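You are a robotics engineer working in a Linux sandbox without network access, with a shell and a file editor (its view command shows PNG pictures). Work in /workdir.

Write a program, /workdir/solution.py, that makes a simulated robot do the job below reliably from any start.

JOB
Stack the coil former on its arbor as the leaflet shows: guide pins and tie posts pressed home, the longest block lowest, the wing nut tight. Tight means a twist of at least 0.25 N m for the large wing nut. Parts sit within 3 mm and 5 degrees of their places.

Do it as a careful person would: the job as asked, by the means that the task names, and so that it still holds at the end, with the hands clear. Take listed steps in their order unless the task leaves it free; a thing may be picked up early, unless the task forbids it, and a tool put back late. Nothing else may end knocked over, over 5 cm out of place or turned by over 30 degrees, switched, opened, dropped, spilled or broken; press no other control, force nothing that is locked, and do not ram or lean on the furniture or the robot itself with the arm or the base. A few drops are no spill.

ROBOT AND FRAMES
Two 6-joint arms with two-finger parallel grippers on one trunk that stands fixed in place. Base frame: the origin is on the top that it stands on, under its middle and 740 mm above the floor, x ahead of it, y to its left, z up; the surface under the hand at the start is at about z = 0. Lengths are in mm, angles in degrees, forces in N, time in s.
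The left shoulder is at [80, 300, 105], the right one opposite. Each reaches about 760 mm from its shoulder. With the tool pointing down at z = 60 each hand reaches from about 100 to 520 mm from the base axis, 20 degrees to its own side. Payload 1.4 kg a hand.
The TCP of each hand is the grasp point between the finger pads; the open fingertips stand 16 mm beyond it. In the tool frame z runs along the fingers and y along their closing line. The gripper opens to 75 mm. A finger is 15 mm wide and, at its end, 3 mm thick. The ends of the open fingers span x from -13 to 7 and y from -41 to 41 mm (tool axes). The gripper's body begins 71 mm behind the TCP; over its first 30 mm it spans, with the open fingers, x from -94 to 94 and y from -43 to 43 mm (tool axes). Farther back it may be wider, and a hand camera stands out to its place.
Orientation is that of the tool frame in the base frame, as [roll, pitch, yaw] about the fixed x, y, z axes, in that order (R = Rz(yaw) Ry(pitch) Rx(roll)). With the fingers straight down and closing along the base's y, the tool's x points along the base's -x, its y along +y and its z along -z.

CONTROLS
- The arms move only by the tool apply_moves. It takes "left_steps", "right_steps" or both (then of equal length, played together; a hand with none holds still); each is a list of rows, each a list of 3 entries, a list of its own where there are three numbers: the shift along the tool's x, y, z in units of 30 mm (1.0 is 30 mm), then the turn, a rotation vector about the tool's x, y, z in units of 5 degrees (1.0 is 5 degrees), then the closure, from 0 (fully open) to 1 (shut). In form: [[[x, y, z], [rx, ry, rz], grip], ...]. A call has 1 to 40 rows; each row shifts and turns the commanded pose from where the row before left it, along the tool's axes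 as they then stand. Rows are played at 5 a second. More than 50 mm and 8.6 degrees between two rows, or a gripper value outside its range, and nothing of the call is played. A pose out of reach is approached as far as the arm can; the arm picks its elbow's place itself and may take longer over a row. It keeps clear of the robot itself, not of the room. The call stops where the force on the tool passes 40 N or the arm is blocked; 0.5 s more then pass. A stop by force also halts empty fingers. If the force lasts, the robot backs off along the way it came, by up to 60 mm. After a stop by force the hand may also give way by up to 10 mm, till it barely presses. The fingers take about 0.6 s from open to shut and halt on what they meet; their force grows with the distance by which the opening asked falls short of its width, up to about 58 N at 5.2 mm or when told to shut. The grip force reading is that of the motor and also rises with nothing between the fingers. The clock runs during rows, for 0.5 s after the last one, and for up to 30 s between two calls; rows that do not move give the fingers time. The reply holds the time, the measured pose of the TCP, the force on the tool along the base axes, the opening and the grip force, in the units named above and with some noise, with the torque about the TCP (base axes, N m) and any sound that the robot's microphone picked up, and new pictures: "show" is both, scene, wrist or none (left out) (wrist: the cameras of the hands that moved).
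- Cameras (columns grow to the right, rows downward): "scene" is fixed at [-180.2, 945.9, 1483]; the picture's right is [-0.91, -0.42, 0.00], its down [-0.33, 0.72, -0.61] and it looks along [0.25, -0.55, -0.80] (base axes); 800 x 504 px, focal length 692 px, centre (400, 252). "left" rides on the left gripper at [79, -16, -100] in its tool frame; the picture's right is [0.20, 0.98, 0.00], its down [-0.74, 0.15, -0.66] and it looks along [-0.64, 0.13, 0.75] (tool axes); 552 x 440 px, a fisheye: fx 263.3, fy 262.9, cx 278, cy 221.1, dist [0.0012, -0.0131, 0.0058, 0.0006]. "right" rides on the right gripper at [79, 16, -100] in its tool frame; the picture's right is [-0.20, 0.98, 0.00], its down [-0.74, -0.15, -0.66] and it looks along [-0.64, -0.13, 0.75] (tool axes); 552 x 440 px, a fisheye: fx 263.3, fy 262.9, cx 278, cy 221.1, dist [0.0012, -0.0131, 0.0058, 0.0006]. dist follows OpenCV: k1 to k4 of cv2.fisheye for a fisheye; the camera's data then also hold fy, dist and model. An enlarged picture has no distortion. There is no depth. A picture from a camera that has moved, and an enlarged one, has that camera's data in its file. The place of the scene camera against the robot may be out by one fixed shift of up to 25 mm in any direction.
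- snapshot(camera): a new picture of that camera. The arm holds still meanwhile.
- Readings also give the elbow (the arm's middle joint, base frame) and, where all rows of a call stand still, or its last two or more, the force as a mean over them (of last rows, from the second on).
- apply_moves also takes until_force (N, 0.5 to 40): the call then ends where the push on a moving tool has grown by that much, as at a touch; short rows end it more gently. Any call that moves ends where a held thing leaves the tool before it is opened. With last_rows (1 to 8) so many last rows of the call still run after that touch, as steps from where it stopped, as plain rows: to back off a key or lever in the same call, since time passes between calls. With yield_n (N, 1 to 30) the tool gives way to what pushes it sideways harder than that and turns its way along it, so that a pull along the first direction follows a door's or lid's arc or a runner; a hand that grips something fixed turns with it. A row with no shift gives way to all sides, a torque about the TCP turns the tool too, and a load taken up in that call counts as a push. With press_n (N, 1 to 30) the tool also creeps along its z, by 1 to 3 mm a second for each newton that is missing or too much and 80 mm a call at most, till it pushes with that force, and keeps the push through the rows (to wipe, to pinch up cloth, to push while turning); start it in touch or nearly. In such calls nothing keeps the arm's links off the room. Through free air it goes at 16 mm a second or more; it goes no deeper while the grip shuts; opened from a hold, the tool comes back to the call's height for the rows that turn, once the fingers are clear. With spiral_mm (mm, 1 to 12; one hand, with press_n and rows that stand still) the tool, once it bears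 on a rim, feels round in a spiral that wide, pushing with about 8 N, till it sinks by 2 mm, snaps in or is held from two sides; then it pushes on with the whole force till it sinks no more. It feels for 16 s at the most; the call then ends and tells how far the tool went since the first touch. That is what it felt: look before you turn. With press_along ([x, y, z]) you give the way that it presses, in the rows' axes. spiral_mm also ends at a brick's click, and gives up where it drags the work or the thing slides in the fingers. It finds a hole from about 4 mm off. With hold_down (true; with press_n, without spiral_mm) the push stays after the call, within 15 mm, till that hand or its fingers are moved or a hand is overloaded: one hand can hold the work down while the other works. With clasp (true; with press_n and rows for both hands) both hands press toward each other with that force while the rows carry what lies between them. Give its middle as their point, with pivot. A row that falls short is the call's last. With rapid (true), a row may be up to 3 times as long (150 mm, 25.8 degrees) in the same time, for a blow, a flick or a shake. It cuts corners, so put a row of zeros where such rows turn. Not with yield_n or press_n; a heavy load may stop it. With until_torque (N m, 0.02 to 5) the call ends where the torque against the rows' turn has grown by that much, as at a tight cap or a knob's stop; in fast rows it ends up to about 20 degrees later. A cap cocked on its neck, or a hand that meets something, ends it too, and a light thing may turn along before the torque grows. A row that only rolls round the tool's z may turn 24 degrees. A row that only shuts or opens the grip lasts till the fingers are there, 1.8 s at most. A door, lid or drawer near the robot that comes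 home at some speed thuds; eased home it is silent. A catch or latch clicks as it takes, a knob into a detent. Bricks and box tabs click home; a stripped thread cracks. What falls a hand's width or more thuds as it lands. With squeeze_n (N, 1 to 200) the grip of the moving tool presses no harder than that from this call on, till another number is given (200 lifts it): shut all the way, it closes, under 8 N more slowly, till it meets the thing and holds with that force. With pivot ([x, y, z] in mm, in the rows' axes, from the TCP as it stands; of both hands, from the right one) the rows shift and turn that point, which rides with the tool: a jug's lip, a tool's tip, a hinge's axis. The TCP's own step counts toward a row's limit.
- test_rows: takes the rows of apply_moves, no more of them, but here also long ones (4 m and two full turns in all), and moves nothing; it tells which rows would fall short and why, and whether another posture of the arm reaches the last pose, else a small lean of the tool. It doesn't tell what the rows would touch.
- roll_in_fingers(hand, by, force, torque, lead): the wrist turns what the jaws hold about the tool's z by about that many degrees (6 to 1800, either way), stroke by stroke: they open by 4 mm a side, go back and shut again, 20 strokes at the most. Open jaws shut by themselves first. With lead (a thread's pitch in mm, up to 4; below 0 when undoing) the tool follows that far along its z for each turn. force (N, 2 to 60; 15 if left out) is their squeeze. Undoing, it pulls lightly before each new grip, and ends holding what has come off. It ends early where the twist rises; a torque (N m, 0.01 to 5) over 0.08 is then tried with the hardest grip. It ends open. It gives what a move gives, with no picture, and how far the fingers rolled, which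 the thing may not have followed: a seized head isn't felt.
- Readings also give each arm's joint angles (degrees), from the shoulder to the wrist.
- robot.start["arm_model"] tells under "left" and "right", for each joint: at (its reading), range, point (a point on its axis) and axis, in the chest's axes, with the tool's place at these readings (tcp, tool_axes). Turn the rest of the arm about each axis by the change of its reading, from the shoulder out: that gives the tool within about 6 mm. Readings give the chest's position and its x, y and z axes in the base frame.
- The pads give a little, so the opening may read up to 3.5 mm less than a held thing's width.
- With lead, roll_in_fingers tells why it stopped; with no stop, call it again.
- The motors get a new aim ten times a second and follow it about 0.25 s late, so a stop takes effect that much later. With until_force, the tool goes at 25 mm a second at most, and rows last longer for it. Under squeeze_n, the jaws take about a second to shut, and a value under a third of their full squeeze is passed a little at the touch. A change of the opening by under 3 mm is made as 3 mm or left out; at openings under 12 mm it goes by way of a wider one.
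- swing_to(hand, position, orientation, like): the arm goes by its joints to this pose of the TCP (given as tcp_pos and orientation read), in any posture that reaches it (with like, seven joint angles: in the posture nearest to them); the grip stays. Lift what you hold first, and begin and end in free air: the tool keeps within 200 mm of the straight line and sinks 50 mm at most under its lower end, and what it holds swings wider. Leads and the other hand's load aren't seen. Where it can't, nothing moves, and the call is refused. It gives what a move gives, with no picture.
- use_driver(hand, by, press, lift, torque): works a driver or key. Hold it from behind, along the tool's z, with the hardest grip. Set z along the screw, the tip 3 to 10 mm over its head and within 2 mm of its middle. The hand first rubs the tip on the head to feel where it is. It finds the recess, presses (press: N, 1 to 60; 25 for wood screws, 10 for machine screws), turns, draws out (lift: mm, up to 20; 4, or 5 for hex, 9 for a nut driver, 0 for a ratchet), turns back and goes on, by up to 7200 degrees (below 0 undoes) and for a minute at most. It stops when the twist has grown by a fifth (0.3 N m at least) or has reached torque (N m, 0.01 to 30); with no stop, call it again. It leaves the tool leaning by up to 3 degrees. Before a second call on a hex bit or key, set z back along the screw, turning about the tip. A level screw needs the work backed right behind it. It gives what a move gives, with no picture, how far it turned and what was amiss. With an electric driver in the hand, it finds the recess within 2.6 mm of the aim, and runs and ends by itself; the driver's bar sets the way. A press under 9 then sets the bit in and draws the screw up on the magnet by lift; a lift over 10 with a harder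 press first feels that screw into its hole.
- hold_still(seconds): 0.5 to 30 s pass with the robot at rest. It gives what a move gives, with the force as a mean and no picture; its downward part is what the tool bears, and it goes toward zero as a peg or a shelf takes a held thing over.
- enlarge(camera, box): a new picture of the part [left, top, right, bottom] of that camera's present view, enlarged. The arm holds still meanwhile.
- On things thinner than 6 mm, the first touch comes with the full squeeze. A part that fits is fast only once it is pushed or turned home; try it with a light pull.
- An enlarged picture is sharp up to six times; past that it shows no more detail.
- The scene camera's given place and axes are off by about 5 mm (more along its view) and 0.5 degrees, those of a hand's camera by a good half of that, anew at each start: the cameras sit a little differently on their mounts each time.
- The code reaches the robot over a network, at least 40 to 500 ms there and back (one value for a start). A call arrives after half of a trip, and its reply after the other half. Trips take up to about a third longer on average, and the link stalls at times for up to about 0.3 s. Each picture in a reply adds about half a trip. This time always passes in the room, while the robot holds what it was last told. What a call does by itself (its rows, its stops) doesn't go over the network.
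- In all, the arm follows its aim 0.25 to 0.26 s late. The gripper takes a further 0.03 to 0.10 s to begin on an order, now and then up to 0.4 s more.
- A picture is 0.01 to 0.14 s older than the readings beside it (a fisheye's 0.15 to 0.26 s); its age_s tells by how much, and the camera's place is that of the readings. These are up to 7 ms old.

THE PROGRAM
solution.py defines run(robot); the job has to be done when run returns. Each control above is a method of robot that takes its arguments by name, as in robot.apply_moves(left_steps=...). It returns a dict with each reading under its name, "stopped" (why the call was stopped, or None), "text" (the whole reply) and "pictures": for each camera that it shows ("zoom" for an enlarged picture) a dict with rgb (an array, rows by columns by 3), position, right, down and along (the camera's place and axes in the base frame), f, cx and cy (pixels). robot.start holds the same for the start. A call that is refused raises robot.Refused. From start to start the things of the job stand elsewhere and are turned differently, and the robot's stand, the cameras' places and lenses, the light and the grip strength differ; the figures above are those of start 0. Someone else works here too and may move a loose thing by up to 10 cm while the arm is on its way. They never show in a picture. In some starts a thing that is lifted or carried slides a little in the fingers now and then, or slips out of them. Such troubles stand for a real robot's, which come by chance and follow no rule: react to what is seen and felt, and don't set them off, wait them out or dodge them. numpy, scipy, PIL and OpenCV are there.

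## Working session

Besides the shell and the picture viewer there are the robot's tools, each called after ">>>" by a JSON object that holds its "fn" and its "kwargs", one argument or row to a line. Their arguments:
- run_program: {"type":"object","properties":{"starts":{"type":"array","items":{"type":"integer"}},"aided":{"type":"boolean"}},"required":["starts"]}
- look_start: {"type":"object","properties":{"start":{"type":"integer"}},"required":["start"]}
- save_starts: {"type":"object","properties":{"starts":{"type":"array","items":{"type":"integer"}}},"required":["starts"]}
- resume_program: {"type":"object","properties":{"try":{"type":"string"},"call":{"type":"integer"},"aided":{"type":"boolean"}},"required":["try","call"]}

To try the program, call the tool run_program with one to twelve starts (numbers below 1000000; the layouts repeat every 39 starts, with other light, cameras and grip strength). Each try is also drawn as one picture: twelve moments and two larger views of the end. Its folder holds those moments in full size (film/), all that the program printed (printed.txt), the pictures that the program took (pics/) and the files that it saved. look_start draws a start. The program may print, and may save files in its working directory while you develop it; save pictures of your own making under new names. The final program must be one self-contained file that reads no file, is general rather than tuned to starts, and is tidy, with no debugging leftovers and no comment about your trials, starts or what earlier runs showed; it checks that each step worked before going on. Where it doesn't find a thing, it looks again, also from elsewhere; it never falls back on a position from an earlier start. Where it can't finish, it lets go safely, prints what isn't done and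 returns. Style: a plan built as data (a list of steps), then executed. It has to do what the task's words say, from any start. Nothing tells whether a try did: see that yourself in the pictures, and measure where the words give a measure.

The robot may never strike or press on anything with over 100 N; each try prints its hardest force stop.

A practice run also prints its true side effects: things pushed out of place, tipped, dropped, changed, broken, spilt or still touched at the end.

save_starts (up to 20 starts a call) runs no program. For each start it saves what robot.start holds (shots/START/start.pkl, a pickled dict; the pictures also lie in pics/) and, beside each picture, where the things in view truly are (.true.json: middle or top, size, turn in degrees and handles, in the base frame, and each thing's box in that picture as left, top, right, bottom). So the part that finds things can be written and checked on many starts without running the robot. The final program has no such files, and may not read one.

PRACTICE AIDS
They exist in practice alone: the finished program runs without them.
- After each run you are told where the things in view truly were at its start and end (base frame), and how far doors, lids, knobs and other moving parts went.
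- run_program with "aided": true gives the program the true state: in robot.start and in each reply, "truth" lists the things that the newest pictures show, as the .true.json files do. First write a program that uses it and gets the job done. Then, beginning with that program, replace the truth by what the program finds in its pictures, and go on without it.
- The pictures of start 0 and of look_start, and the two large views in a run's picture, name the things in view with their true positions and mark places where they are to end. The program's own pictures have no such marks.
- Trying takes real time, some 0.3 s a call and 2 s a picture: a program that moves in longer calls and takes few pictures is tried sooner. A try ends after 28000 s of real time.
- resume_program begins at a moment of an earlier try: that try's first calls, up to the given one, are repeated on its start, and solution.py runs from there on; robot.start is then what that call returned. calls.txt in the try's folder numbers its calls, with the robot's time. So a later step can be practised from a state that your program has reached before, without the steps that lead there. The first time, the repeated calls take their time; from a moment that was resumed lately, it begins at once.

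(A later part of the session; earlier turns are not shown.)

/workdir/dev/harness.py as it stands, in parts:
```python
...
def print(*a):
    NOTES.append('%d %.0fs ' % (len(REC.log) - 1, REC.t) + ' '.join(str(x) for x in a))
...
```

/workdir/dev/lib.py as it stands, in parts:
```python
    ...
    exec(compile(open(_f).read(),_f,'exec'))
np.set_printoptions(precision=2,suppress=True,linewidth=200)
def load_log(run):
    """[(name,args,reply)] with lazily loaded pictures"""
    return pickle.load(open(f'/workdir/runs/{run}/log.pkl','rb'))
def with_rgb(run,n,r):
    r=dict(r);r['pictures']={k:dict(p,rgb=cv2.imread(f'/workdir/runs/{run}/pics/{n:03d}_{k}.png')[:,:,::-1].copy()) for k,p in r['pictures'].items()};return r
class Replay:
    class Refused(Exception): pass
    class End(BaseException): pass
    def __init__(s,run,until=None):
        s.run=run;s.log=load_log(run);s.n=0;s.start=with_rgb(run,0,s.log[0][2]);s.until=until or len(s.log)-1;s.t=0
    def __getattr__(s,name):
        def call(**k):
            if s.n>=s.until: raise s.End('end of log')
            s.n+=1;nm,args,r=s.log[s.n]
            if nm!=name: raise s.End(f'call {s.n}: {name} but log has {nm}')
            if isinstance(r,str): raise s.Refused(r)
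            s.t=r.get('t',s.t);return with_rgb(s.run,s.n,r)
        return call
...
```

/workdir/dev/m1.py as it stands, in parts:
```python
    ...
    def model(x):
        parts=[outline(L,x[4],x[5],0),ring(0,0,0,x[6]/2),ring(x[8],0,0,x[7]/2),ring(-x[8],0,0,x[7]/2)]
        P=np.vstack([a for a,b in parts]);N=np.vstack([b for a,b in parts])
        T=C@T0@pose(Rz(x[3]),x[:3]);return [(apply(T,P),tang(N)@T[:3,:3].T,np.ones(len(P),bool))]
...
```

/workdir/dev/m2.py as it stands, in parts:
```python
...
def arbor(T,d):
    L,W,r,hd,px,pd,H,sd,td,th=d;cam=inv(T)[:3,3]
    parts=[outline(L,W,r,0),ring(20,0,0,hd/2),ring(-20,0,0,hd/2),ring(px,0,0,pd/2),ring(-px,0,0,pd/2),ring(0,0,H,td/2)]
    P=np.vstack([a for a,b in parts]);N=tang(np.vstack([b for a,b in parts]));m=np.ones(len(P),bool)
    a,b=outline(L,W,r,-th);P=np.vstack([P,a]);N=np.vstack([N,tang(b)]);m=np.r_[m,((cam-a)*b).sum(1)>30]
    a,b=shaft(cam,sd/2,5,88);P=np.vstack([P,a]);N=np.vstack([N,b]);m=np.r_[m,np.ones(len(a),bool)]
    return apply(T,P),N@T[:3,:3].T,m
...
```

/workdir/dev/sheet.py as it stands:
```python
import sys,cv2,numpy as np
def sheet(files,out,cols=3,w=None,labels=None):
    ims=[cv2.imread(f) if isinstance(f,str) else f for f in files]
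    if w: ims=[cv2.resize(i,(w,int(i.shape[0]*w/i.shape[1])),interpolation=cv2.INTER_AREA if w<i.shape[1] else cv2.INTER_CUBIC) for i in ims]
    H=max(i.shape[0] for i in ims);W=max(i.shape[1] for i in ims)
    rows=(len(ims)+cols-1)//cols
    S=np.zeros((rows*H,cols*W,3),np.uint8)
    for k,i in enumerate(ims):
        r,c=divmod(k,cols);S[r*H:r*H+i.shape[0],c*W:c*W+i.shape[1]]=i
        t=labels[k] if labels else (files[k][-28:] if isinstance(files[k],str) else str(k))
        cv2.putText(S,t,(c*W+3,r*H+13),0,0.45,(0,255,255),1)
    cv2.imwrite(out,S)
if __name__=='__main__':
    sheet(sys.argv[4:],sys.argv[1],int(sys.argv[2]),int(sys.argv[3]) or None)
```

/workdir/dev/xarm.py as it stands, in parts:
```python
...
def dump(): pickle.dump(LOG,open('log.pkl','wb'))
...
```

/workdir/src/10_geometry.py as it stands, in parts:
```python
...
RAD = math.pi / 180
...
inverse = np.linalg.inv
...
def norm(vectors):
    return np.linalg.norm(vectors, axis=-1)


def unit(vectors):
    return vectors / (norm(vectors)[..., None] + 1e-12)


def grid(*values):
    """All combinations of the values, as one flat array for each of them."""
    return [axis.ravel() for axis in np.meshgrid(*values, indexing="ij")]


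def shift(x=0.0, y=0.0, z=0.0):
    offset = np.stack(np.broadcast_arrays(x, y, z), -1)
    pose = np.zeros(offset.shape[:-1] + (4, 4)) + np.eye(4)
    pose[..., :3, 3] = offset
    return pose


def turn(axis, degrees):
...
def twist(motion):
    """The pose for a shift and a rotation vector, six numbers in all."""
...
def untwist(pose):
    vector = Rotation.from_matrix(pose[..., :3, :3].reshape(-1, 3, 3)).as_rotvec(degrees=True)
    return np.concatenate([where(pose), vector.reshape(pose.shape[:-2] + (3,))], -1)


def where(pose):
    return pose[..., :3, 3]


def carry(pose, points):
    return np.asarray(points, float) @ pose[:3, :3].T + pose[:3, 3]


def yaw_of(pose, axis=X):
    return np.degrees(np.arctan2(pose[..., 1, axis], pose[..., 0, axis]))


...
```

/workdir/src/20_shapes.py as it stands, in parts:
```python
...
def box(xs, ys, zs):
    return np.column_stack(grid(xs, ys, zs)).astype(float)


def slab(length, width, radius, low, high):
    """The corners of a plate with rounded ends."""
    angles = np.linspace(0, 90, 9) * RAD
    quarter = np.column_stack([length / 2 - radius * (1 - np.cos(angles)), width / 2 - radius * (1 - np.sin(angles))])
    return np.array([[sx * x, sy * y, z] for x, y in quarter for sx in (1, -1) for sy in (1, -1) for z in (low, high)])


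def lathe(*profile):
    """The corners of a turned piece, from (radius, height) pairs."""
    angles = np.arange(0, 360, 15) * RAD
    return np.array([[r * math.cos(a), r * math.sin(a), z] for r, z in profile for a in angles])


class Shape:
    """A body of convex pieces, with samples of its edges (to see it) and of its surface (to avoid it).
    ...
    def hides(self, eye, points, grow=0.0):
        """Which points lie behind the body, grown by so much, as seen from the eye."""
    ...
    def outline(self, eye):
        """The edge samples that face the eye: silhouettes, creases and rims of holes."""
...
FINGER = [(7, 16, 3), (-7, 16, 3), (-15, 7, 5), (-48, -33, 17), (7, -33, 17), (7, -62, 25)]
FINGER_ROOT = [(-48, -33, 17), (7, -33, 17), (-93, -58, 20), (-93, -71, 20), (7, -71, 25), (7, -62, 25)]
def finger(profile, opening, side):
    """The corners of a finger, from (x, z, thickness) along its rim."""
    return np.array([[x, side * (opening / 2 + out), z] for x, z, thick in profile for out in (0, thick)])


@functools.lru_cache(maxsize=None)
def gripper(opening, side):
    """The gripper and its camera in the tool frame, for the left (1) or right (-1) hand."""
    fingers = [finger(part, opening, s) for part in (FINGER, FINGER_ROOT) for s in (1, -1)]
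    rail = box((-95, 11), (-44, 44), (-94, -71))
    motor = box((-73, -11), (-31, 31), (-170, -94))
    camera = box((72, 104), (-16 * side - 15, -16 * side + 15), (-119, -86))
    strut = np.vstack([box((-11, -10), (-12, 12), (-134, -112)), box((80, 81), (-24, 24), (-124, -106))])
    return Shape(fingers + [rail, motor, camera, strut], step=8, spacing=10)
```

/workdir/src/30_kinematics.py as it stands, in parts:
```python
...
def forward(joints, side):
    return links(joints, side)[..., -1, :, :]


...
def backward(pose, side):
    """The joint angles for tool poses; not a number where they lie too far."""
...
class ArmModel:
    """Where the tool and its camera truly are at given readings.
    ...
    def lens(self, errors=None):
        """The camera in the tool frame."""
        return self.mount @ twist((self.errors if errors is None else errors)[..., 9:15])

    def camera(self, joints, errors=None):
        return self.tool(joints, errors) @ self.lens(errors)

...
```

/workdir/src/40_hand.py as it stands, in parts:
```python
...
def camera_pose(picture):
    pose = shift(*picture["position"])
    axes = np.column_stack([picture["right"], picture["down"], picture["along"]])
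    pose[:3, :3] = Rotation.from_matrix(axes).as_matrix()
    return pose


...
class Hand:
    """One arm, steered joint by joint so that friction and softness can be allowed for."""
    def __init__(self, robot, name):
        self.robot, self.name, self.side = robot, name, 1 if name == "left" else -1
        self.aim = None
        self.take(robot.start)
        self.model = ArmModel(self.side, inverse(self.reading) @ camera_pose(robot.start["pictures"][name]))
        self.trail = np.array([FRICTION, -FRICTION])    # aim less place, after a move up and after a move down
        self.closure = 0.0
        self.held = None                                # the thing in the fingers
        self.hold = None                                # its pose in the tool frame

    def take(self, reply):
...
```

View /workdir/tmp/s.png

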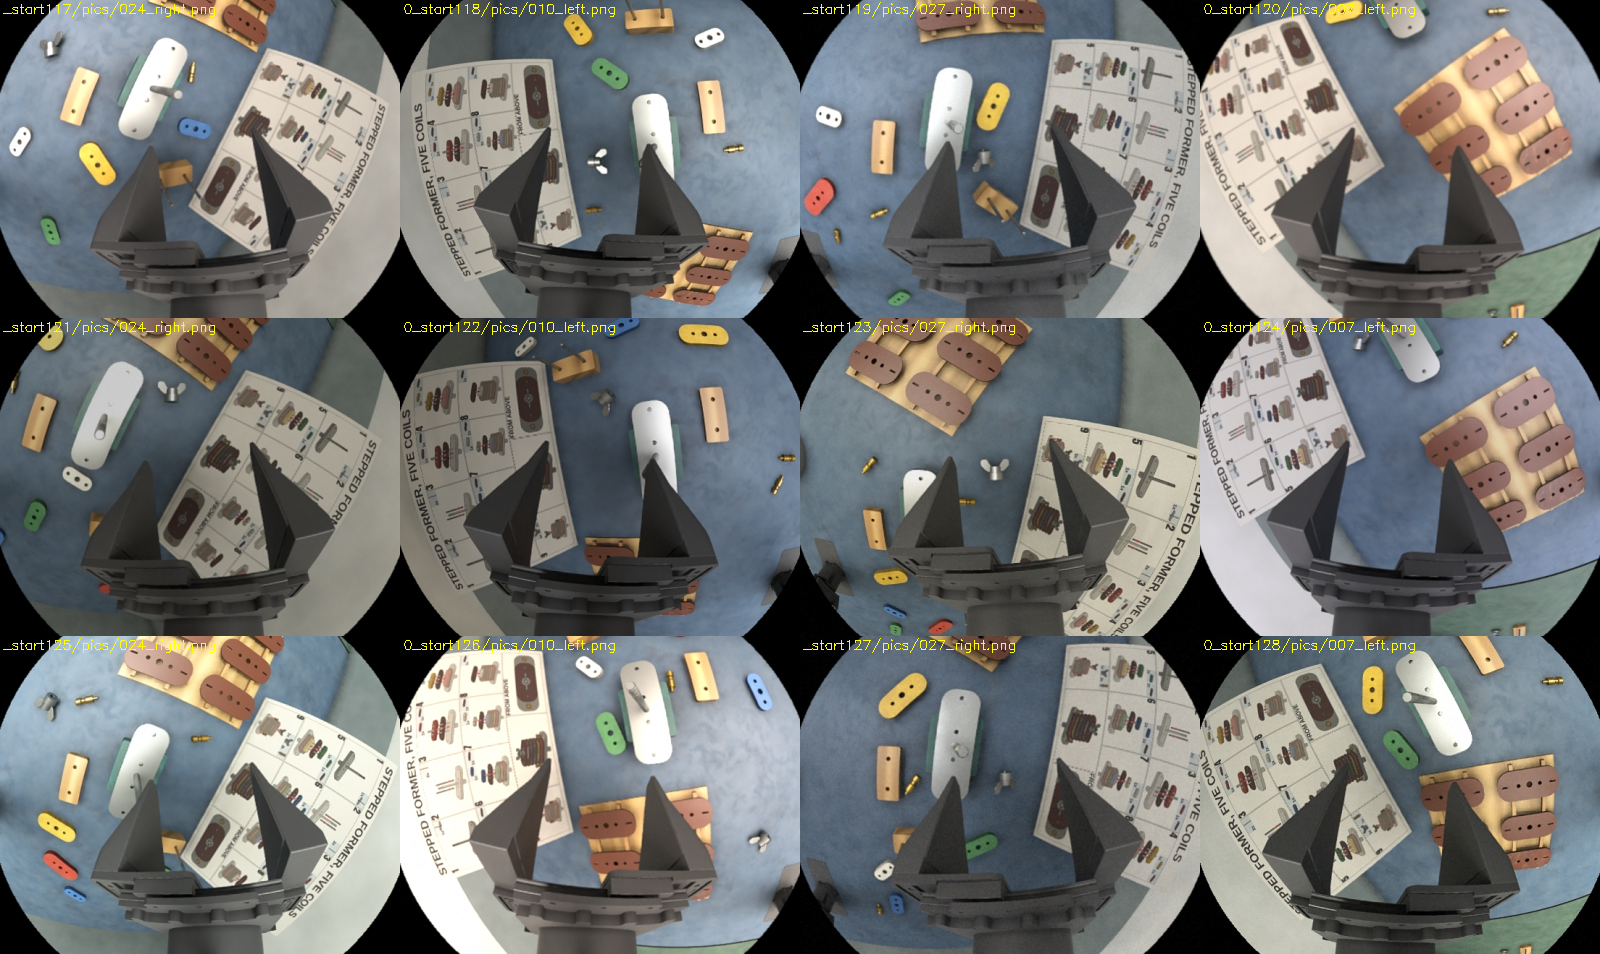

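```bash
cd /workdir/src && cat > 50_vision.py <<'E'
# ------------------------------------------------------------------------------------------------------ seeing

FIELD_OF_VIEW = 59.0                    # from the axis to the rim of the lens


@dataclass
class Fit:
    """A shape fitted to edges.  rows @ motion = values holds what the edges alone tell about its motion."""
    pose: np.ndarray
    support: float                      # the share of the expected edges that is there
    seen: float                         # the share of the outline that is in view
    rows: np.ndarray = None
    values: np.ndarray = None


class View:
    """A hand camera's picture, with the camera's pose and the joint angles at which it was taken."""

    def __init__(self, hand, picture):
        self.hand, self.picture = hand, picture
        self.joints, self.fingers = hand.joints, hand.shape
        self.pose = hand.model.camera(hand.joints)
        self.image = cv2.GaussianBlur(picture["rgb"].astype(np.float32) * hand.balance, (0, 0), 0.7)

    @property
    def eye(self):
        return where(self.pose)

    @property
    def tool(self):
        return self.pose @ inverse(self.hand.model.lens())

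    def pixels(self, points):
        picture, local = self.picture, carry(inverse(self.pose), points)
        if picture.get("model") == "fisheye":
            radius = norm(local[..., :2]) + 1e-9
            angle = np.arctan2(radius, local[..., Z])
            scale = angle * np.polyval([*picture["dist"][::-1], 1], np.minimum(angle, 1.3) ** 2) / radius
        else:
            scale = 1 / np.maximum(local[..., Z], 1)
        focal = [picture["f"], picture.get("fy", picture["f"])]
        return local[..., :2] * scale[..., None] * focal + [picture["cx"], picture["cy"]]

    def frames(self, points):
        """Which points fall inside the picture."""
        pixels, size = self.pixels(points), np.array(self.image.shape[1::-1])
        ahead = unit(points - self.eye) @ self.pose[:3, Z] > math.cos(FIELD_OF_VIEW * RAD)
        return ahead & ((pixels > 3) & (pixels < size - 4)).all(-1)

    def shows(self, points, blockers):
        """Which points are in plain view; blockers are (shape, pose, allowance)."""
        shown = self.frames(points)
        for shape, pose, grow in [(self.fingers, self.tool, 1.0), *blockers]:
            back = inverse(pose)
            shown[shown] = ~shape.hides(carry(back, self.eye), carry(back, points[shown]), grow)
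        return shown

    def cover(self, blockers):
        """A mask of the pixels that the gripper and the blockers take up."""
        mask = np.zeros(self.image.shape[:2], np.float32)
        for shape, pose, _ in [(self.fingers, self.tool, 0), *blockers]:
            for hull in shape.hulls:
                corners = carry(pose, hull.points[hull.vertices])
                points = np.linspace(corners, corners[:, None], 5).reshape(-1, 3) if len(corners) < 20 else corners
                points = points[unit(points - self.eye) @ self.pose[:3, Z] > 0.1]
                if len(points) > 2:
                    cv2.fillConvexPoly(mask, cv2.convexHull(self.pixels(points).astype(np.int32)), 1)
        return cv2.dilate(mask, np.ones((5, 5)))

    def sample(self, image, pixels):
        """The image's values at pixels that are given as a table of (column, row)."""
        return cv2.remap(image, pixels.astype(np.float32), None, cv2.INTER_LINEAR, borderMode=cv2.BORDER_CONSTANT)

    @functools.cached_property
    def grain(self):
        """The direction of the edge at each pixel, as cosine and sine of twice its angle; zero where there is none."""
        dx, dy = (cv2.Sobel(self.image, cv2.CV_32F, *order, scale=1 / 8) for order in ((1, 0), (0, 1)))
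        xx, xy, yy = ((a * b).sum(2) for a, b in ((dx, dx), (dx, dy), (dy, dy)))
        return np.dstack([xx - yy, 2 * xy]) / (xx + yy + 5 ** 2)[..., None]

    def expect(self, shape, pose, blockers):
        """The shape's edge points that should show, their pixels and normals, and their share of the outline."""
        edges = shape.outline(carry(inverse(pose), self.eye))
        shown = self.shows(carry(pose, edges[:, 0]), blockers)
        points, directions = edges[shown, 0], edges[shown, 1]
        pixels = self.pixels(carry(pose, points))
        along = unit(self.pixels(carry(pose, points + 0.1 * directions)) - pixels)
        return points, pixels, along[:, ::-1] * [1, -1], shown.sum() / max(len(shown), 1)

    def agreement(self, pixels, normals, shifts=np.zeros((1, 2))):
        """How well the picture's edges run like the expected ones, for each shift of them and each point."""
        twice = np.column_stack([normals[:, 0] ** 2 - normals[:, 1] ** 2, 2 * normals[:, 0] * normals[:, 1]])
        return (self.sample(self.grain, pixels + shifts[:, None]) * twice).sum(-1)

    def nearest_edges(self, pixels, normals, reach):
        """How far along its normal each pixel is from an edge; not a number where none is within reach."""
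        steps = np.arange(-reach - 1, reach + 1.01, 0.5)
        line = pixels[:, None] + steps[:, None] * normals[:, None]
        aside = normals[:, None, ::-1] * [1, -1]
        profile = sum(self.sample(self.image, line + k * aside) for k in (-1, 0, 1)) / 3
        slope, steps = norm(profile[:, 2:] - profile[:, :-2]), steps[2:-2]
        before, here, after = slope[:, :-2], slope[:, 1:-1], slope[:, 2:]
        peaks = (here >= after) & (here > before) & (here > 4)
        rating = peaks * np.minimum(here, 20 + 0.15 * here) * np.exp(-0.5 * (steps / (0.8 * reach)) ** 2)
        best = np.arange(len(pixels)), rating.argmax(1)
        fine = 0.25 * (before - after)[best] / np.minimum((before - 2 * here + after)[best], -1e-6)
        return np.where(peaks[best], steps[best[1]] + fine, np.nan)

    def align(self, shape, poses, reach, blockers=()):
        """Shift each guess across the picture by up to reach mm to where it fits best; best guesses first."""
        rated = []
        for pose in poses:
            _, pixels, normals, seen = self.expect(shape, pose, blockers)
            if seen < 0.25:
                continue
            middle = carry(pose, shape.middle)
            across = np.linalg.svd([middle - self.eye])[2][1:]
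            scale = self.pixels(middle + across) - self.pixels(middle)
            count = min(math.ceil(reach * norm(scale).max() / 1.5), 22)
            moves = np.column_stack(grid(*[np.linspace(-reach, reach, 2 * count + 1)] * 2))
            thin = slice(None, None, 1 + len(pixels) // 200)
            rating = self.agreement(pixels[thin], normals[thin], moves @ scale).mean(1) - 0.05 * norm(moves) / reach
            rated.append((rating.max() * min(1, 0.6 + 0.5 * seen), shift(*moves[rating.argmax()] @ across) @ pose))
        return [pose for _, pose in sorted(rated, key=lambda entry: -entry[0])]


def fit(shape, start, frame, spread, views, blockers=(), reaches=(4, 3, 2, 2), guess=None):
    """Fit a shape to the edges in the views.

    It is expected at start, give or take the spread: shifts along and turns about the axes of the frame.
    The search begins at the guess.
    """
    back = inverse(frame)
    motion = np.zeros(6) if guess is None else untwist(back @ guess @ inverse(start) @ frame)
    placed = lambda: frame @ twist(motion) @ back @ start
    for reach in reaches:
        matches, supported, seen = [], [], []
        for view in views:
            points, pixels, normals, share = view.expect(shape, placed(), blockers)
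            seen.append(share)
            if len(points) >= 8:
                offsets = view.nearest_edges(pixels, normals, reach)
                supported.append((abs(offsets) < 1) & (view.agreement(pixels, normals)[0] > 0.25))
                found = np.isfinite(offsets)
                matches.append((view, points[found], normals[found], ((pixels * normals).sum(1) + offsets)[found]))
        if not matches:
            return Fit(start, 0.0, 0.0)
        for _ in range(3):
            rows, misses = [], []
            for view, points, normals, targets in matches:
                points = carry(placed(), points)
                probes = points + np.vstack([np.zeros(3), 0.01 * frame[:3, :3].T])[:, None]
                places = (view.pixels(probes) * normals).sum(-1)
                slopes = (places[1:] - places[0]).T / 0.01
                miss = targets - places[0]
                weight = 2 * min(1, 8 / math.sqrt(len(miss) + 1)) / np.hypot(1, miss / (0.2 * reach))
                levers = carry(back, points) - motion[:3]
                rows.append(weight[:, None] * np.hstack([slopes, np.cross(levers, slopes) * RAD]))
                misses.append(weight * miss)
            rows = np.vstack(rows)
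            values = np.concatenate(misses) + rows @ motion
            motion = np.linalg.solve(rows.T @ rows + np.diag(1 / np.square(spread)), rows.T @ values)
    return Fit(placed(), np.concatenate(supported).mean(), max(seen), rows, values)


E
python3 - <<'E'
s=open('/workdir/src/40_hand.py').read()
s=s.replace("""        self.closure = 0.0
""","""        self.closure = 0.0
        grey = robot.start["pictures"][name]["rgb"][350:430, 210:310].mean((0, 1))      # the gripper's own body
        self.balance = np.float32(grey.mean() / grey)
""")
open('/workdir/src/40_hand.py','w').write(s)
E
cat >> /workdir/dev/lib.py <<'E'
def survey_views(run):
    """Hands and views of a logged run (uncalibrated)"""
    R=Replay(run);H={n:Hand(R,n) for n in('left','right')};V=[]
    for n,(nm,a,r) in enumerate(R.log):
        if nm=='apply_moves' or nm=='swing_to':
            h=H[a['hand'] if nm=='swing_to' else 'left' if 'left_steps' in a else 'right']
            if nm=='swing_to': h.aim=backward(h.reading,h.side)
            else:
                T=forward(h.aim,h.side)
                for s,w,g in a[h.name+'_steps']: T=T@twist(np.r_[np.array(s)*30,np.array(w)*5])
                h.aim=backward(T,h.side)
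            if not isinstance(r,str): h.take(r)
        elif nm in('snapshot','enlarge'):
            V.append(View(H[a['camera']],list(with_rgb(run,n,r)['pictures'].values())[0]));V[-1].n=n
    return H,V
def draw(view,items,k=1,blockers=(),crop=None):
    """items: (shape,pose[,bgr])"""
    im=cv2.resize(view.picture['rgb'][:,:,::-1],None,fx=k,fy=k,interpolation=cv2.INTER_CUBIC)
    for it in items:
        for u in (view.expect(it[0],it[1],blockers)[1]+.5)*k-.5:
            cv2.circle(im,(int(u[0]*16),int(u[1]*16)),10 if k<2 else 14,it[2] if len(it)>2 else (255,0,255),-1,cv2.LINE_AA,4)
    if crop is not None:
        c=view.pixels(np.asarray(crop[0],float));im=cv2.getRectSubPix(im,(crop[1],crop[1]),tuple(float(x) for x in c*k))
    return im
E
cd /workdir && cat > dev/v1.py <<'E'
exec(open('/workdir/dev/lib.py').read())
ARB=Shape([slab(166,56,20,-14,0),lathe((5,0),(5,119),(4,120))],[(x,0,6.15) for x in(-70,-20,20,70)],step=4)
def planview(v,z,cover):
    xs,ys=np.arange(-40,760,2.),np.arange(-720,720,2.)
    P=np.stack(np.broadcast_arrays(xs[None],ys[:,None],z),-1)
    ok=v.frames(P)&(norm(P-v.eye)<520);px=v.pixels(P)
    return xs,ys,v.sample(v.image,px),ok&(v.sample(cover,px)<.1)
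ims=[]
for n in range(117,129):
    H,V=survey_views(f'010_start{n}')
    best=[]
    for v in V:
        xs,ys,im,ok=planview(v,44,v.cover([]))
        r,g,b=np.moveaxis(im+8,-1,0);f=np.clip(1-abs(b-r)/(b+r)/.1,0,1)*ok
        K=np.zeros((103,47),np.float32);K[:]=-1;K[7:-7,6:-6]=0;K[10:-10,9:-9]=1;K[K>0]/=K[K>0].sum();K[K<0]/=-K[K<0].sum()
        S=cv2.filter2D(f.astype(np.float32),-1,K);i,j=np.unravel_index(S.argmax(),S.shape)
        g0=shift(xs[j],ys[i],44)@turn(Z,90)
        G=v.align(ARB,[g0@turn(Z,a) for a in(-6,-3,0,3,6)],20)
        if not G: continue
        F=fit(ARB,G[0],G[0],[20,20,20,5,5,5],[v],reaches=(8,6,4,3,2,2))
        best.append((v,F,S.max()))
    print(n,H['left'].balance,' '.join(f'{v.hand.name[0]}{s:.1f}:{F.support:.2f}/{F.seen:.1f}' for v,F,s in best if s>.25))
    best.sort(key=lambda e:-e[1].support*e[1].seen);v,F,s=best[0];ims.append(draw(v,[(ARB,F.pose)],1.5,crop=(where(F.pose),330)))
sheet(ims,'tmp/s.png',4)
E
time python3 dev/v1.py
```

```text
[ WARN:0@0.512] global loadsave.cpp:275 findDecoder imread_('/workdir/runs/010_start117/pics/006_left.png'): can't open/read file: check file path/integrity
Traceback (most recent call last):
  File "/workdir/dev/v1.py", line 10, in <module>
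    H,V=survey_views(f'010_start{n}')
        ~~~~~~~~~~~~^^^^^^^^^^^^^^^^^
  File "<string>", line 49, in survey_views
  File "<string>", line 12, in with_rgb
TypeError: 'NoneType' object is not subscriptable

real	0m0.783s
user	0m0.618s
sys	0m0.078s
```

View /workdir/tmp/s.png

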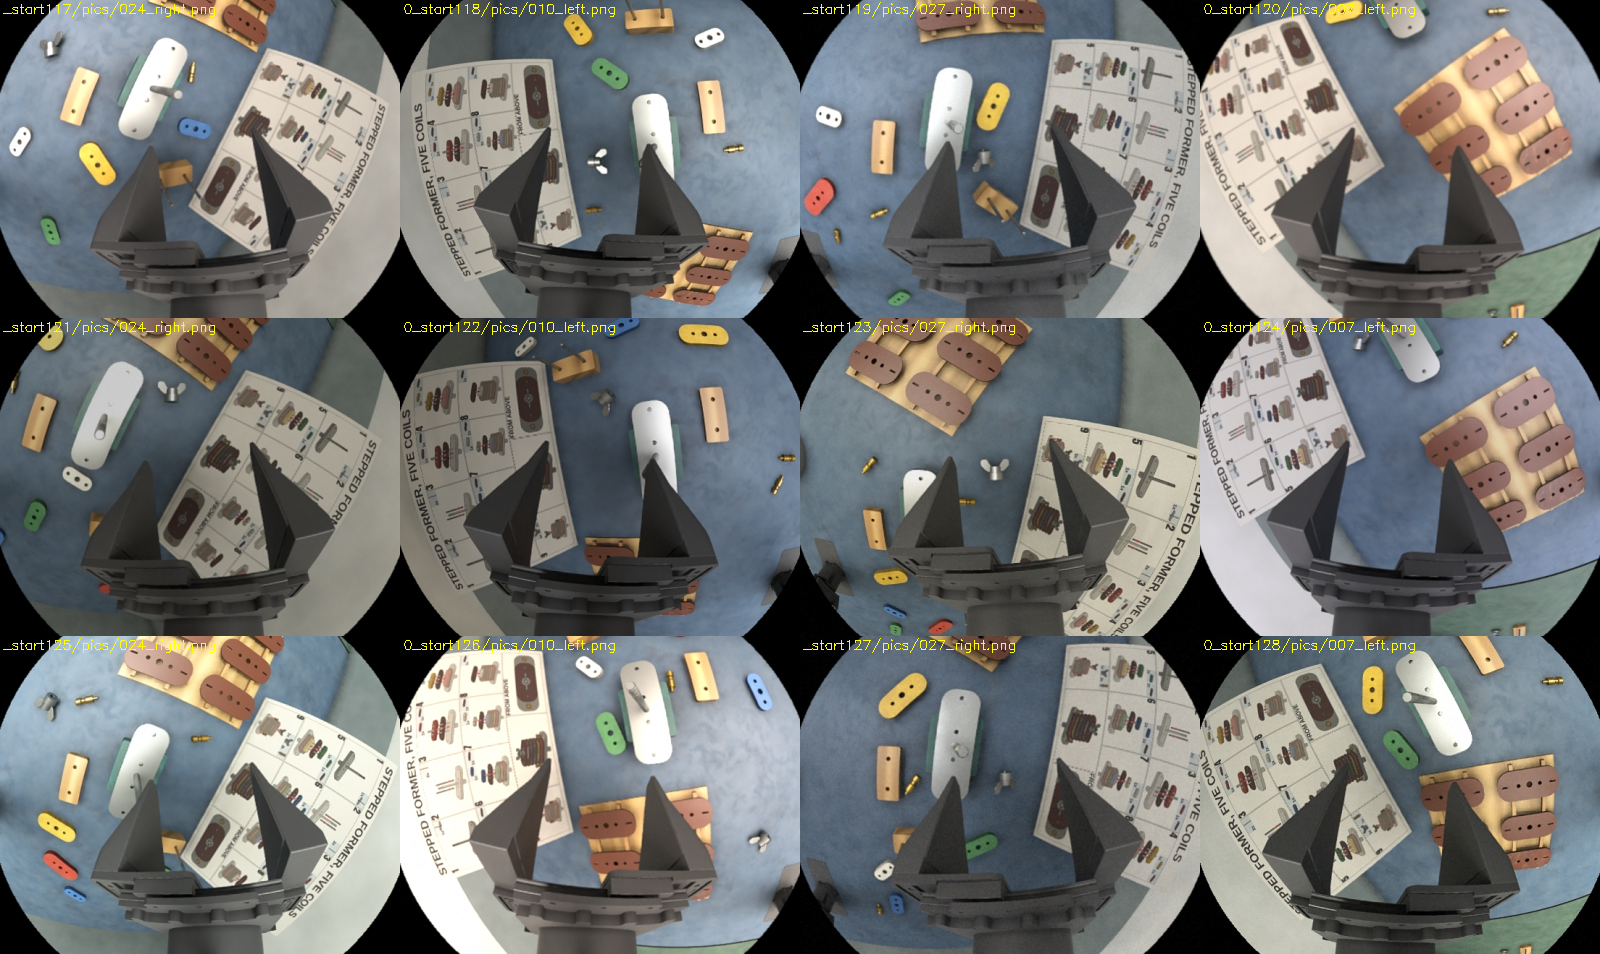

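```bash
cd /workdir && python3 - <<'E'
s=open('dev/lib.py').read()
a=s.index('def load_log');b=s.index('class Replay')
s=s[:a]+'''@functools.lru_cache(maxsize=4)
def load_log(run):
    L=pickle.load(open(f'/workdir/runs/{run}/log.pkl','rb'))
    files=sorted(glob.glob(f'/workdir/runs/{run}/pics/*.png'),key=lambda f:int(os.path.basename(f).split('_')[0]))
    for k,p in L[0][2]['pictures'].items(): p['file']=f'/workdir/runs/{run}/pics/000_{k}.png'
    files=[f for f in files if not os.path.basename(f).startswith('000_')]
    ps=[p for nm,a,r in L[1:] if not isinstance(r,str) for p in r['pictures'].values()]
    for p,f in zip(ps[::-1],files[::-1]): p['file']=f
    return L
def with_rgb(run,n,r):
    r=dict(r);r['pictures']={k:dict(p,rgb=cv2.imread(p['file'])[:,:,::-1].copy()) for k,p in r['pictures'].items()};return r
'''+s[b:]
s=s.replace("np.set_printoptions","if os.path.exists('/workdir/tmp/s.png'): os.remove('/workdir/tmp/s.png')\nnp.set_printoptions",1)
open('dev/lib.py','w').write(s)
E
ls runs/010_start117/pics/*.png | wc -l; time python3 dev/v1.py
```

```text
19
117 [0.99 0.99 1.01] Traceback (most recent call last):
  File "/workdir/dev/v1.py", line 23, in <module>
    best.sort(key=lambda e:-e[1].support*e[1].seen);v,F,s=best[0];ims.append(draw(v,[(ARB,F.pose)],1.5,crop=(where(F.pose),330)))
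                                                          ~~~~^^^
IndexError: list index out of range

real	0m2.540s
user	0m2.297s
sys	0m0.264s
```

View /workdir/tmp/s.png

```text
The path /workdir/tmp/s.png does not exist. Please provide a valid path.
```

```bash
cd /workdir && python3 - <<'E'
s=open('src/20_shapes.py').read()
a=s.index('@functools.lru_cache(maxsize=None)\ndef gripper')
s=s[:a]+'''@functools.lru_cache(maxsize=None)
def gripper(opening, side=0):
    """The gripper in the tool frame; for the left (1) or right (-1) hand with its camera."""
    pieces = [finger(part, opening, s) for part in (FINGER, FINGER_ROOT) for s in (1, -1)]
    pieces += [box((-95, 11), (-44, 44), (-94, -71)), box((-73, -11), (-31, 31), (-170, -94))]
    if side:
        pieces += [box((72, 104), (-16 * side - 15, -16 * side + 15), (-119, -86)),
                   np.vstack([box((-11, -10), (-12, 12), (-134, -112)), box((80, 81), (-24, 24), (-124, -106))])]
    return Shape(pieces, step=8, spacing=10)


'''
open('src/20_shapes.py','w').write(s)
s=open('src/50_vision.py').read()
s=s.replace("hand.joints, hand.shape","hand.joints, gripper(round(hand.opening))")
open('src/50_vision.py','w').write(s)
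E
time python3 dev/v1.py
```

```text
117 [0.99 0.99 1.01] l0.8:0.87/1.0 l0.5:0.83/0.6 l0.7:0.93/0.8 l0.6:0.21/1.0 l0.4:0.26/0.8 l0.3:0.24/0.8 r0.7:0.78/1.0 r0.3:0.18/1.0 r0.5:0.66/0.8 r0.5:0.18/1.0 r0.5:0.32/0.6 r0.6:0.32/0.9 r0.5:0.07/0.6 r0.5:0.03/1.0 r0.5:0.10/0.6 r0.5:0.19/1.0
118 [0.99 1.   1.02] l0.7:0.89/1.0 l0.4:0.88/0.5 l0.6:0.89/1.0 l0.6:0.16/1.0 l0.4:0.16/0.9 l0.4:0.28/0.8 r0.8:0.82/1.0 r0.5:0.28/0.5 r0.7:0.83/1.0 r0.6:0.22/1.0 r0.7:0.34/0.8 r0.6:0.91/0.6 r0.5:0.20/0.7 r0.5:0.00/1.0 r0.4:0.29/0.5 r0.5:0.27/0.9
119 [0.97 0.99 1.04] l0.9:0.72/1.0 l0.4:0.26/1.0 l0.5:0.23/0.8 l0.7:0.21/1.0 l0.5:0.28/0.7 l0.4:0.24/0.9 r0.7:0.87/0.8 r0.7:0.88/0.9 r0.6:0.92/0.7 r0.6:0.22/1.0 r0.6:0.37/0.6 r0.7:0.29/0.9 r0.4:0.11/0.6 r0.5:0.27/0.8 r0.4:0.09/0.7 r0.6:0.24/1.0
120 [0.97 1.   1.03] l0.3:0.20/0.8 l0.7:0.66/1.0 l0.5:0.17/0.9 l0.6:0.21/1.0 l0.4:0.35/0.9 l0.4:0.09/0.6 r0.5:0.99/0.5 r0.4:0.47/0.5 r0.5:0.47/0.6 r0.7:0.91/1.0 r0.7:0.28/0.6 r0.4:0.95/0.9 r0.5:0.21/0.8 r0.4:0.21/0.8 r0.5:0.41/0.6 r0.6:0.23/0.8
121 [0.95 0.99 1.07] l0.4:0.37/0.8 l0.6:0.79/1.0 l0.8:0.91/0.8 l0.6:0.18/1.0 l0.4:0.25/0.9 l0.4:0.29/0.8 r0.6:0.52/1.0 r0.3:0.26/0.9 r0.6:0.21/0.9 r0.7:0.91/1.0 r0.4:0.31/0.8 r0.7:0.97/0.6 r0.4:0.06/0.5 r0.6:0.27/0.9 r0.6:0.25/0.9 r0.6:0.24/1.0
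122 [0.96 1.   1.04] l0.6:0.90/1.0 l0.5:0.27/0.9 l0.8:0.93/0.8 l0.4:0.17/1.0 l0.4:0.25/0.9 r0.5:0.77/1.0 r0.5:0.46/0.6 r0.8:0.88/0.9 r0.6:0.90/0.8 r0.5:0.25/0.8 r0.4:0.95/0.6 r0.4:0.01/0.7 r0.4:0.02/0.9 r0.5:0.07/0.7 r0.5:0.21/1.0
123 [1.   0.96 1.04] l0.4:0.95/0.4 l0.7:0.92/1.0 l0.7:0.63/0.6 l0.7:0.19/1.0 l0.4:0.19/0.9 l0.4:0.17/0.9 r0.7:0.56/1.0 r0.5:0.44/0.5 r0.6:0.58/0.8 r0.8:0.90/0.9 r0.7:0.35/0.8 r0.6:0.97/0.8 r0.5:0.29/0.7 r0.5:0.29/1.0 r0.3:0.28/0.8 r0.6:0.26/1.0
124 [1.   1.02 0.97] l0.6:0.90/0.6 l0.8:0.94/0.9 l0.6:0.92/0.6 l0.7:0.20/1.0 l0.5:0.30/0.9 l0.4:0.19/1.0 r0.6:0.88/1.0 r0.4:0.31/0.9 r0.6:0.64/0.8 r0.7:0.88/1.0 r0.6:0.32/0.6 r0.5:0.88/0.6 r0.4:0.17/0.7 r0.4:0.31/0.8 r0.7:0.18/1.0
125 [0.99 0.99 1.03] l0.3:0.37/0.8 l0.8:0.65/1.0 l0.5:0.19/0.9 l0.6:0.22/1.0 l0.5:0.28/0.9 l0.4:0.34/0.9 r0.6:0.88/0.6 r0.4:0.36/0.9 r0.5:0.21/0.9 r0.7:0.91/1.0 r0.8:0.71/0.9 r0.7:0.98/0.9 r0.4:0.23/0.8 r0.4:0.24/0.8 r0.6:0.24/1.0
126 [0.94 1.01 1.06] l0.4:0.30/1.0 l0.7:0.90/1.0 l0.5:0.22/0.9 l0.6:0.19/1.0 l0.4:0.23/0.9 l0.4:0.20/0.8 r0.6:0.90/0.6 r0.5:0.28/0.6 r0.5:0.26/0.8 r0.7:0.82/1.0 r0.7:0.24/0.8 r0.5:0.73/0.9 r0.3:0.09/0.8 r0.4:0.17/0.8 r0.3:0.39/0.6 r0.6:0.18/1.0
127 [0.97 1.   1.03] l0.7:0.85/1.0 l0.4:0.26/1.0 l0.5:0.81/0.8 l0.5:0.12/1.0 l0.5:0.90/0.5 l0.3:0.28/0.8 r0.7:0.90/0.6 r0.7:0.69/0.9 r0.6:0.22/1.0 r0.5:0.24/1.0 r0.6:0.35/0.6 r0.4:0.35/0.8 r0.5:0.18/0.7 r0.4:0.14/1.0 r0.4:0.10/0.6 r0.6:0.24/1.0
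128 [1.01 0.98 1.02] l0.7:0.90/1.0 l0.3:0.28/0.9 l0.6:0.85/1.0 l0.6:0.19/1.0 l0.5:0.34/0.8 l0.5:0.12/0.9 r0.7:0.85/1.0 r0.3:0.39/0.4 r0.6:0.87/1.0 r0.5:0.13/1.0 r0.7:0.32/0.8 r0.5:0.30/1.0 r0.5:0.10/0.6 r0.5:0.27/0.8 r0.4:0.08/0.7 r0.6:0.21/1.0
real	0m33.157s
user	0m31.436s
sys	0m1.078s
```

View /workdir/tmp/s.png

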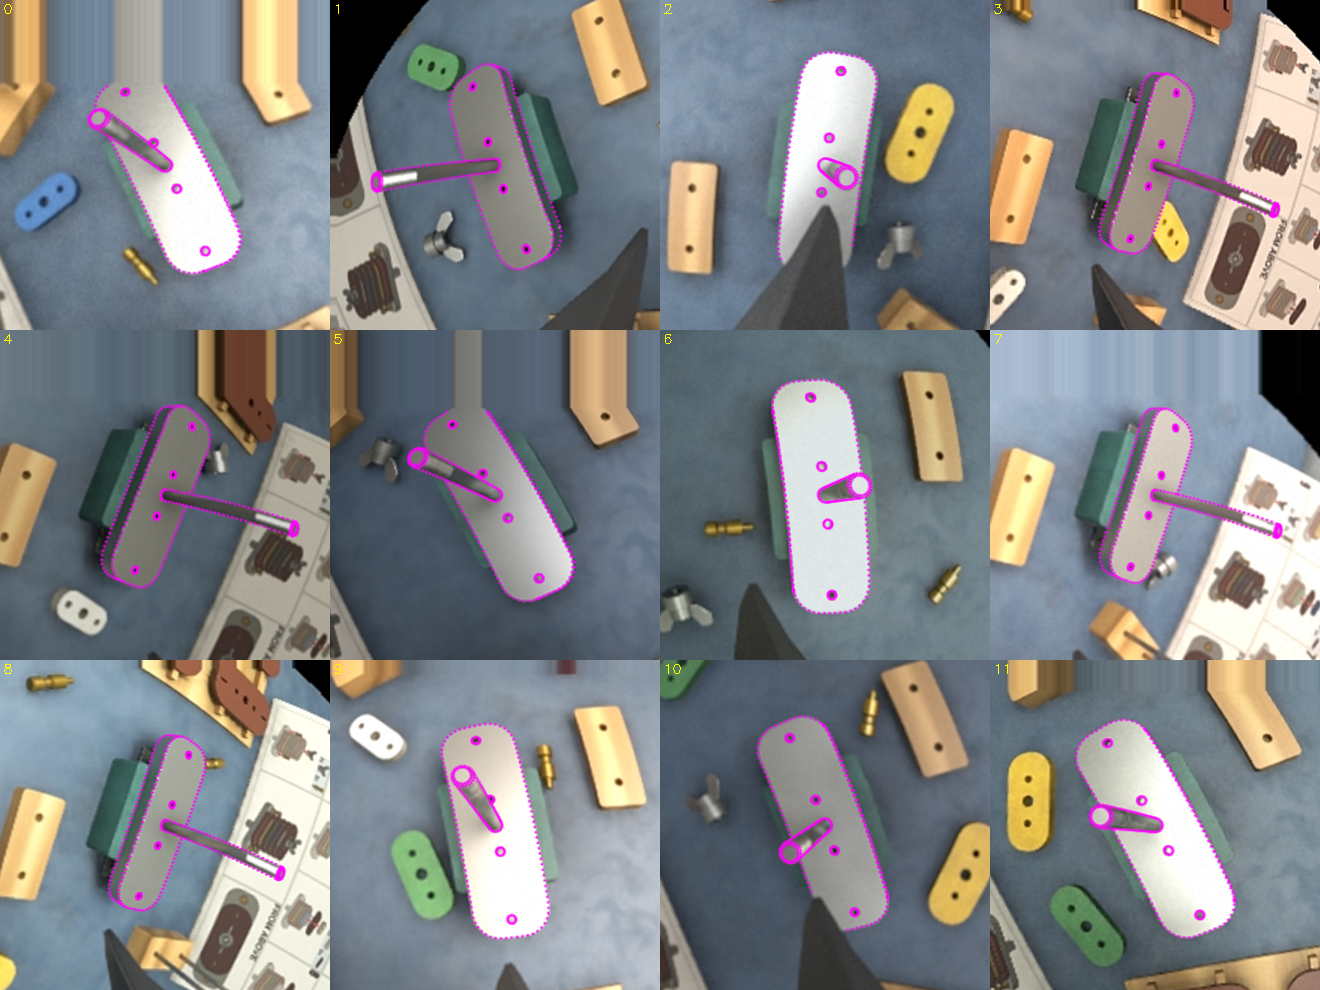

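```bash
cd /workdir && python3 - <<'E'
s=open('src/50_vision.py').read()
s=s.replace('''    """A shape fitted to edges.  rows @ motion = values holds what the edges alone tell about its motion."""''','''    """A shape fitted to edges.  What the edges alone tell about a further motion is rows @ motion = values."""''')
s=s.replace("max(seen), rows, values)","max(seen), rows, values - rows @ motion)")
s+='''class Calibration:
    """Works out both arms' errors, and the arbor's place, from all sightings of the arbor and of the fingers."""

    NOISE = np.array([0.25] * 3 + [0.08] * 3)           # of a camera's pose, beyond what the arm's model explains

    def __init__(self, hands, arbor):
        self.hands, self.arbor = hands, arbor
        self.sightings = {hand: [] for hand in hands}

    def add(self, view, found, of_arbor=True):
        """Keep a fit that was made in the camera's frame."""
        basis, rows = np.linalg.qr(found.rows)
        damping = inverse(np.linalg.cholesky(np.eye(6) + (rows * self.NOISE ** 2) @ rows.T))
        self.sightings[view.hand].append((view.joints, of_arbor, inverse(found.pose) @ view.pose,
                                          damping @ rows, damping @ basis.T @ found.values))

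    def misses(self, hand, errors, arbor):
        """For each set of errors and each sighting, how far they disagree."""
        joints, of_arbor, seen, rows, values = map(np.array, zip(*self.sightings[hand]))
        errors = errors[:, None]
        expected = np.where(of_arbor[:, None, None], inverse(hand.model.camera(joints, errors)) @ arbor[:, None],
                            inverse(hand.model.lens(errors)))
        return (rows @ untwist(expected @ seen)[..., None])[..., 0] - values

    def solve(self, rounds=2):
        size = len(ArmModel.SPREAD)
        probes = 1e-3 * np.vstack([np.zeros(size + 3), np.eye(size + 3)])
        level = lambda moves: shift(moves[..., 0], moves[..., 1]) @ self.arbor.pose @ turn(Z, moves[..., 2])
        for _ in range(rounds):
            spread = np.concatenate([ArmModel.SPREAD, ArmModel.SPREAD, [100] * 3])
            rows = [np.diag(1 / spread)]
            values = [-np.concatenate([hand.model.errors for hand in self.hands] + [np.zeros(3)]) / spread]
            for n, hand in enumerate(self.hands):
                if self.sightings[hand]:
                    misses = self.misses(hand, hand.model.errors + probes[:, :size], level(probes[:, size:]))
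                    lengths = norm(misses[0])
                    misses /= np.hypot(1, lengths / max(4, 2 * np.median(lengths)))[:, None]
                    block = np.zeros((misses[0].size, len(spread)))
                    block[:, np.r_[n * size:(n + 1) * size, -3:0]] = (misses[1:] - misses[0]).reshape(size + 3, -1).T
                    rows.append(block / 1e-3)
                    values.append(-misses[0].ravel())
            step = np.linalg.lstsq(np.vstack(rows), np.concatenate(values), rcond=None)[0]
            for n, hand in enumerate(self.hands):
                hand.model.errors = hand.model.errors + step[n * size:(n + 1) * size]
            self.arbor.pose = level(step[-3:])


'''
open('src/50_vision.py','w').write(s)
E
cat > dev/v2.py <<'E'
exec(open('/workdir/dev/v1.py').read().split('ims=[]')[0])
class A: pose=None
def calibrated(run,verbose=True):
    H,V=survey_views(run);a=A();C=Calibration(list(H.values()),a)
    for v in V:
        xs,ys,im,ok=planview(v,44,v.cover([]))
        r,g,b=np.moveaxis(im+8,-1,0);f=np.clip(1-abs(b-r)/(b+r)/.1,0,1)*ok
        K=np.zeros((103,47),np.float32);K[:]=-1;K[7:-7,6:-6]=0;K[10:-10,9:-9]=1;K[K>0]/=K[K>0].sum();K[K<0]/=-K[K<0].sum()
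        S=cv2.filter2D(f.astype(np.float32),-1,K);i,j=np.unravel_index(S.argmax(),S.shape)
        if not 250<xs[j]<480: continue
        g0=shift(xs[j],ys[i],44)@turn(Z,90)
        G=v.align(ARB,[g0@turn(Z,a)@turn(X,b)@turn(Y,c) for a in(-4,0,4) for b in (-4,0,4) for c in (-4,0,4)],20)
        if not G: continue
        F=max([fit(ARB,g0,v.pose,[20,20,20,5,5,5],[v],reaches=(6,4,3,2,2),guess=g) for g in G[:3]],key=lambda F:F.support)
        if F.support>.8:
            if a.pose is None: a.pose=g0
            C.add(v,F);v.F=F
    C.solve(8)
    for v in V: v.pose=v.hand.model.camera(v.joints)
    if verbose:
        print(run,where(a.pose)[:2],yaw_of(a.pose).round(1),[norm(C.misses(h,h.model.errors[None],a.pose[None])[0]).round(1) for h in C.hands if C.sightings[h]])
    return H,V,a.pose
if __name__=='__main__':
    out={}
    for n in range(117,129):
        H,V,P=calibrated(f'010_start{n}')
        for h in H.values(): h.robot=None
        out[n]=({k:h.model.errors for k,h in H.items()},P)
    pickle.dump(out,open('tmp/cal010.pkl','wb'))
    print(np.array([e for o in out.values() for e in o[0].values()]).std(0),np.array([e for o in out.values() for e in o[0].values()]).mean(0))
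E
time python3 dev/v2.py
```

```text
010_start117 [380.75 -38.65] 90.5 [array([ 3.8, 36.6,  4.8]), array([4.3, 9.1])]
010_start118 [385.11 -46.2 ] 86.7 [array([11.3,  9.6,  3.9]), array([1.4, 2.1, 2.9])]
010_start119 [397.86  69.87] 92.2 [array([0.1]), array([11.9,  8.2,  3.5])]
010_start120 [ 376.54 -135.  ] 90.0 [array([0.]), array([4.2, 1.4, 1. ])]
010_start121 [350.49 -84.93] 90.0 [array([0.4, 1.2]), array([1.7, 2.1, 0.9])]
010_start122 [389.3 -34. ] 89.8 [array([0.6, 1.4]), array([1.5, 3. , 4.5, 1.5])]
010_start123 [329.25 -89.41] 89.0 [array([4.2, 1.1, 1.2]), array([3.2, 4.5, 3.7, 3.1])]
010_start124 [385.03 -92.86] 89.4 [array([2.1, 1.3, 1.7]), array([3.5, 3.3, 3.9, 2.7])]
010_start125 [ 391.01 -140.15] 88.7 [array([0.1]), array([5. , 1.4, 0.4])]
010_start126 [ 386.93 -134.18] 90.1 [array([0.]), array([8.5, 1.7, 1.3])]
010_start127 [391.94  61.84] 89.0 [array([0.5]), array([1.9, 0.6])]
010_start128 [389.65  19.02] 91.1 [array([0.]), array([0.9, 3.8])]
[1.22 1.02 0.95 1.85 1.39 1.65 2.72 3.36 4.58 3.44 4.16 2.5  0.36 0.25 0.19 0.05 0.01 0.09 0.02] [-0.2   0.2   0.19 -0.6   0.38  0.25 -0.    0.   -2.25 -0.5   1.78 -0.17  0.   -0.03 -0.01  0.04  0.    0.02  0.01]
real	0m44.650s
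user	0m40.097s
sys	0m3.387s
```

```bash
cd /workdir && cat > dev/v3.py <<'E'
exec(open('/workdir/dev/v2.py').read().split("if __name__")[0])
for n in (117,118,119):
    H,V=survey_views(f'010_start{n}')
    print(n,np.array([norm(untwist(inverse(v.pose)@camera_pose(v.picture))[:3]) for v in V]).round(1))
ims=[]
for n in (117,118,119):
    H,V,P=calibrated(f'010_start{n}')
    for v in V:
        if hasattr(v,'F') and len(ims)<12 and v.hand.name==('left','left','right')[n-117]:
            T=v.pose@inverse(v.hand.model.mount@np.eye(4))  
            C0=forward(v.joints,v.hand.side)@v.hand.model.mount
            F=v.pose@inverse(C0)@v.F.pose
            print(untwist(inverse(P)@F),v.F.support)
            ims.append(draw(v,[(ARB,F),(ARB,P,(0,255,0))],2,crop=(where(P),400)))
sheet(ims,'tmp/s.png',3)
E
python3 dev/v3.py
```

```text
117 [1.2 0.8 1.  0.3 1.1 1.2 1.1 0.6 1.1 1.6 1.7 1.7 1.8 0.8 1.8 0.5]
118 [1.5 1.  0.3 0.7 1.2 1.8 0.8 1.3 1.6 0.8 1.5 1.5 2.  1.2 1.4 0.8]
119 [1.1 1.2 0.6 0.6 1.5 0.8 0.8 0.9 0.8 1.1 0.4 0.5 1.  0.7 1.4 1.1]
010_start117 [380.75 -38.65] 90.5 [array([ 3.8, 36.6,  4.8]), array([4.3, 9.1])]
[ 0.86  0.68  2.3   0.07  0.4  -0.17] 0.8769716088328076
[ 2.   -3.03 11.23 -2.7  -4.94  0.04] 0.8226600985221675
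[-0.93 -1.23 -2.38 -0.35  1.   -0.51] 0.9114391143911439
010_start118 [385.11 -46.2 ] 86.7 [array([11.3,  9.6,  3.9]), array([1.4, 2.1, 2.9])]
[-0.96  0.06  3.   -1.04  1.89 -0.18] 0.8902439024390244
[ 0.86  0.41  8.42 -0.35 -1.98  0.47] 0.8984375
[ 0.53 -0.31 -1.77  0.82 -0.49  0.24] 0.8948948948948949
010_start119 [397.86  69.87] 92.2 [array([0.1]), array([11.9,  8.2,  3.5])]
[ 0.77  0.01  3.47 -0.98 -2.59  0.23] 0.8226950354609929
[-0.34  1.07  3.81  0.67  0.37 -0.45] 0.8805460750853242
[-0.25  0.15  0.45 -0.97 -0.02  0.45] 0.915929203539823
```

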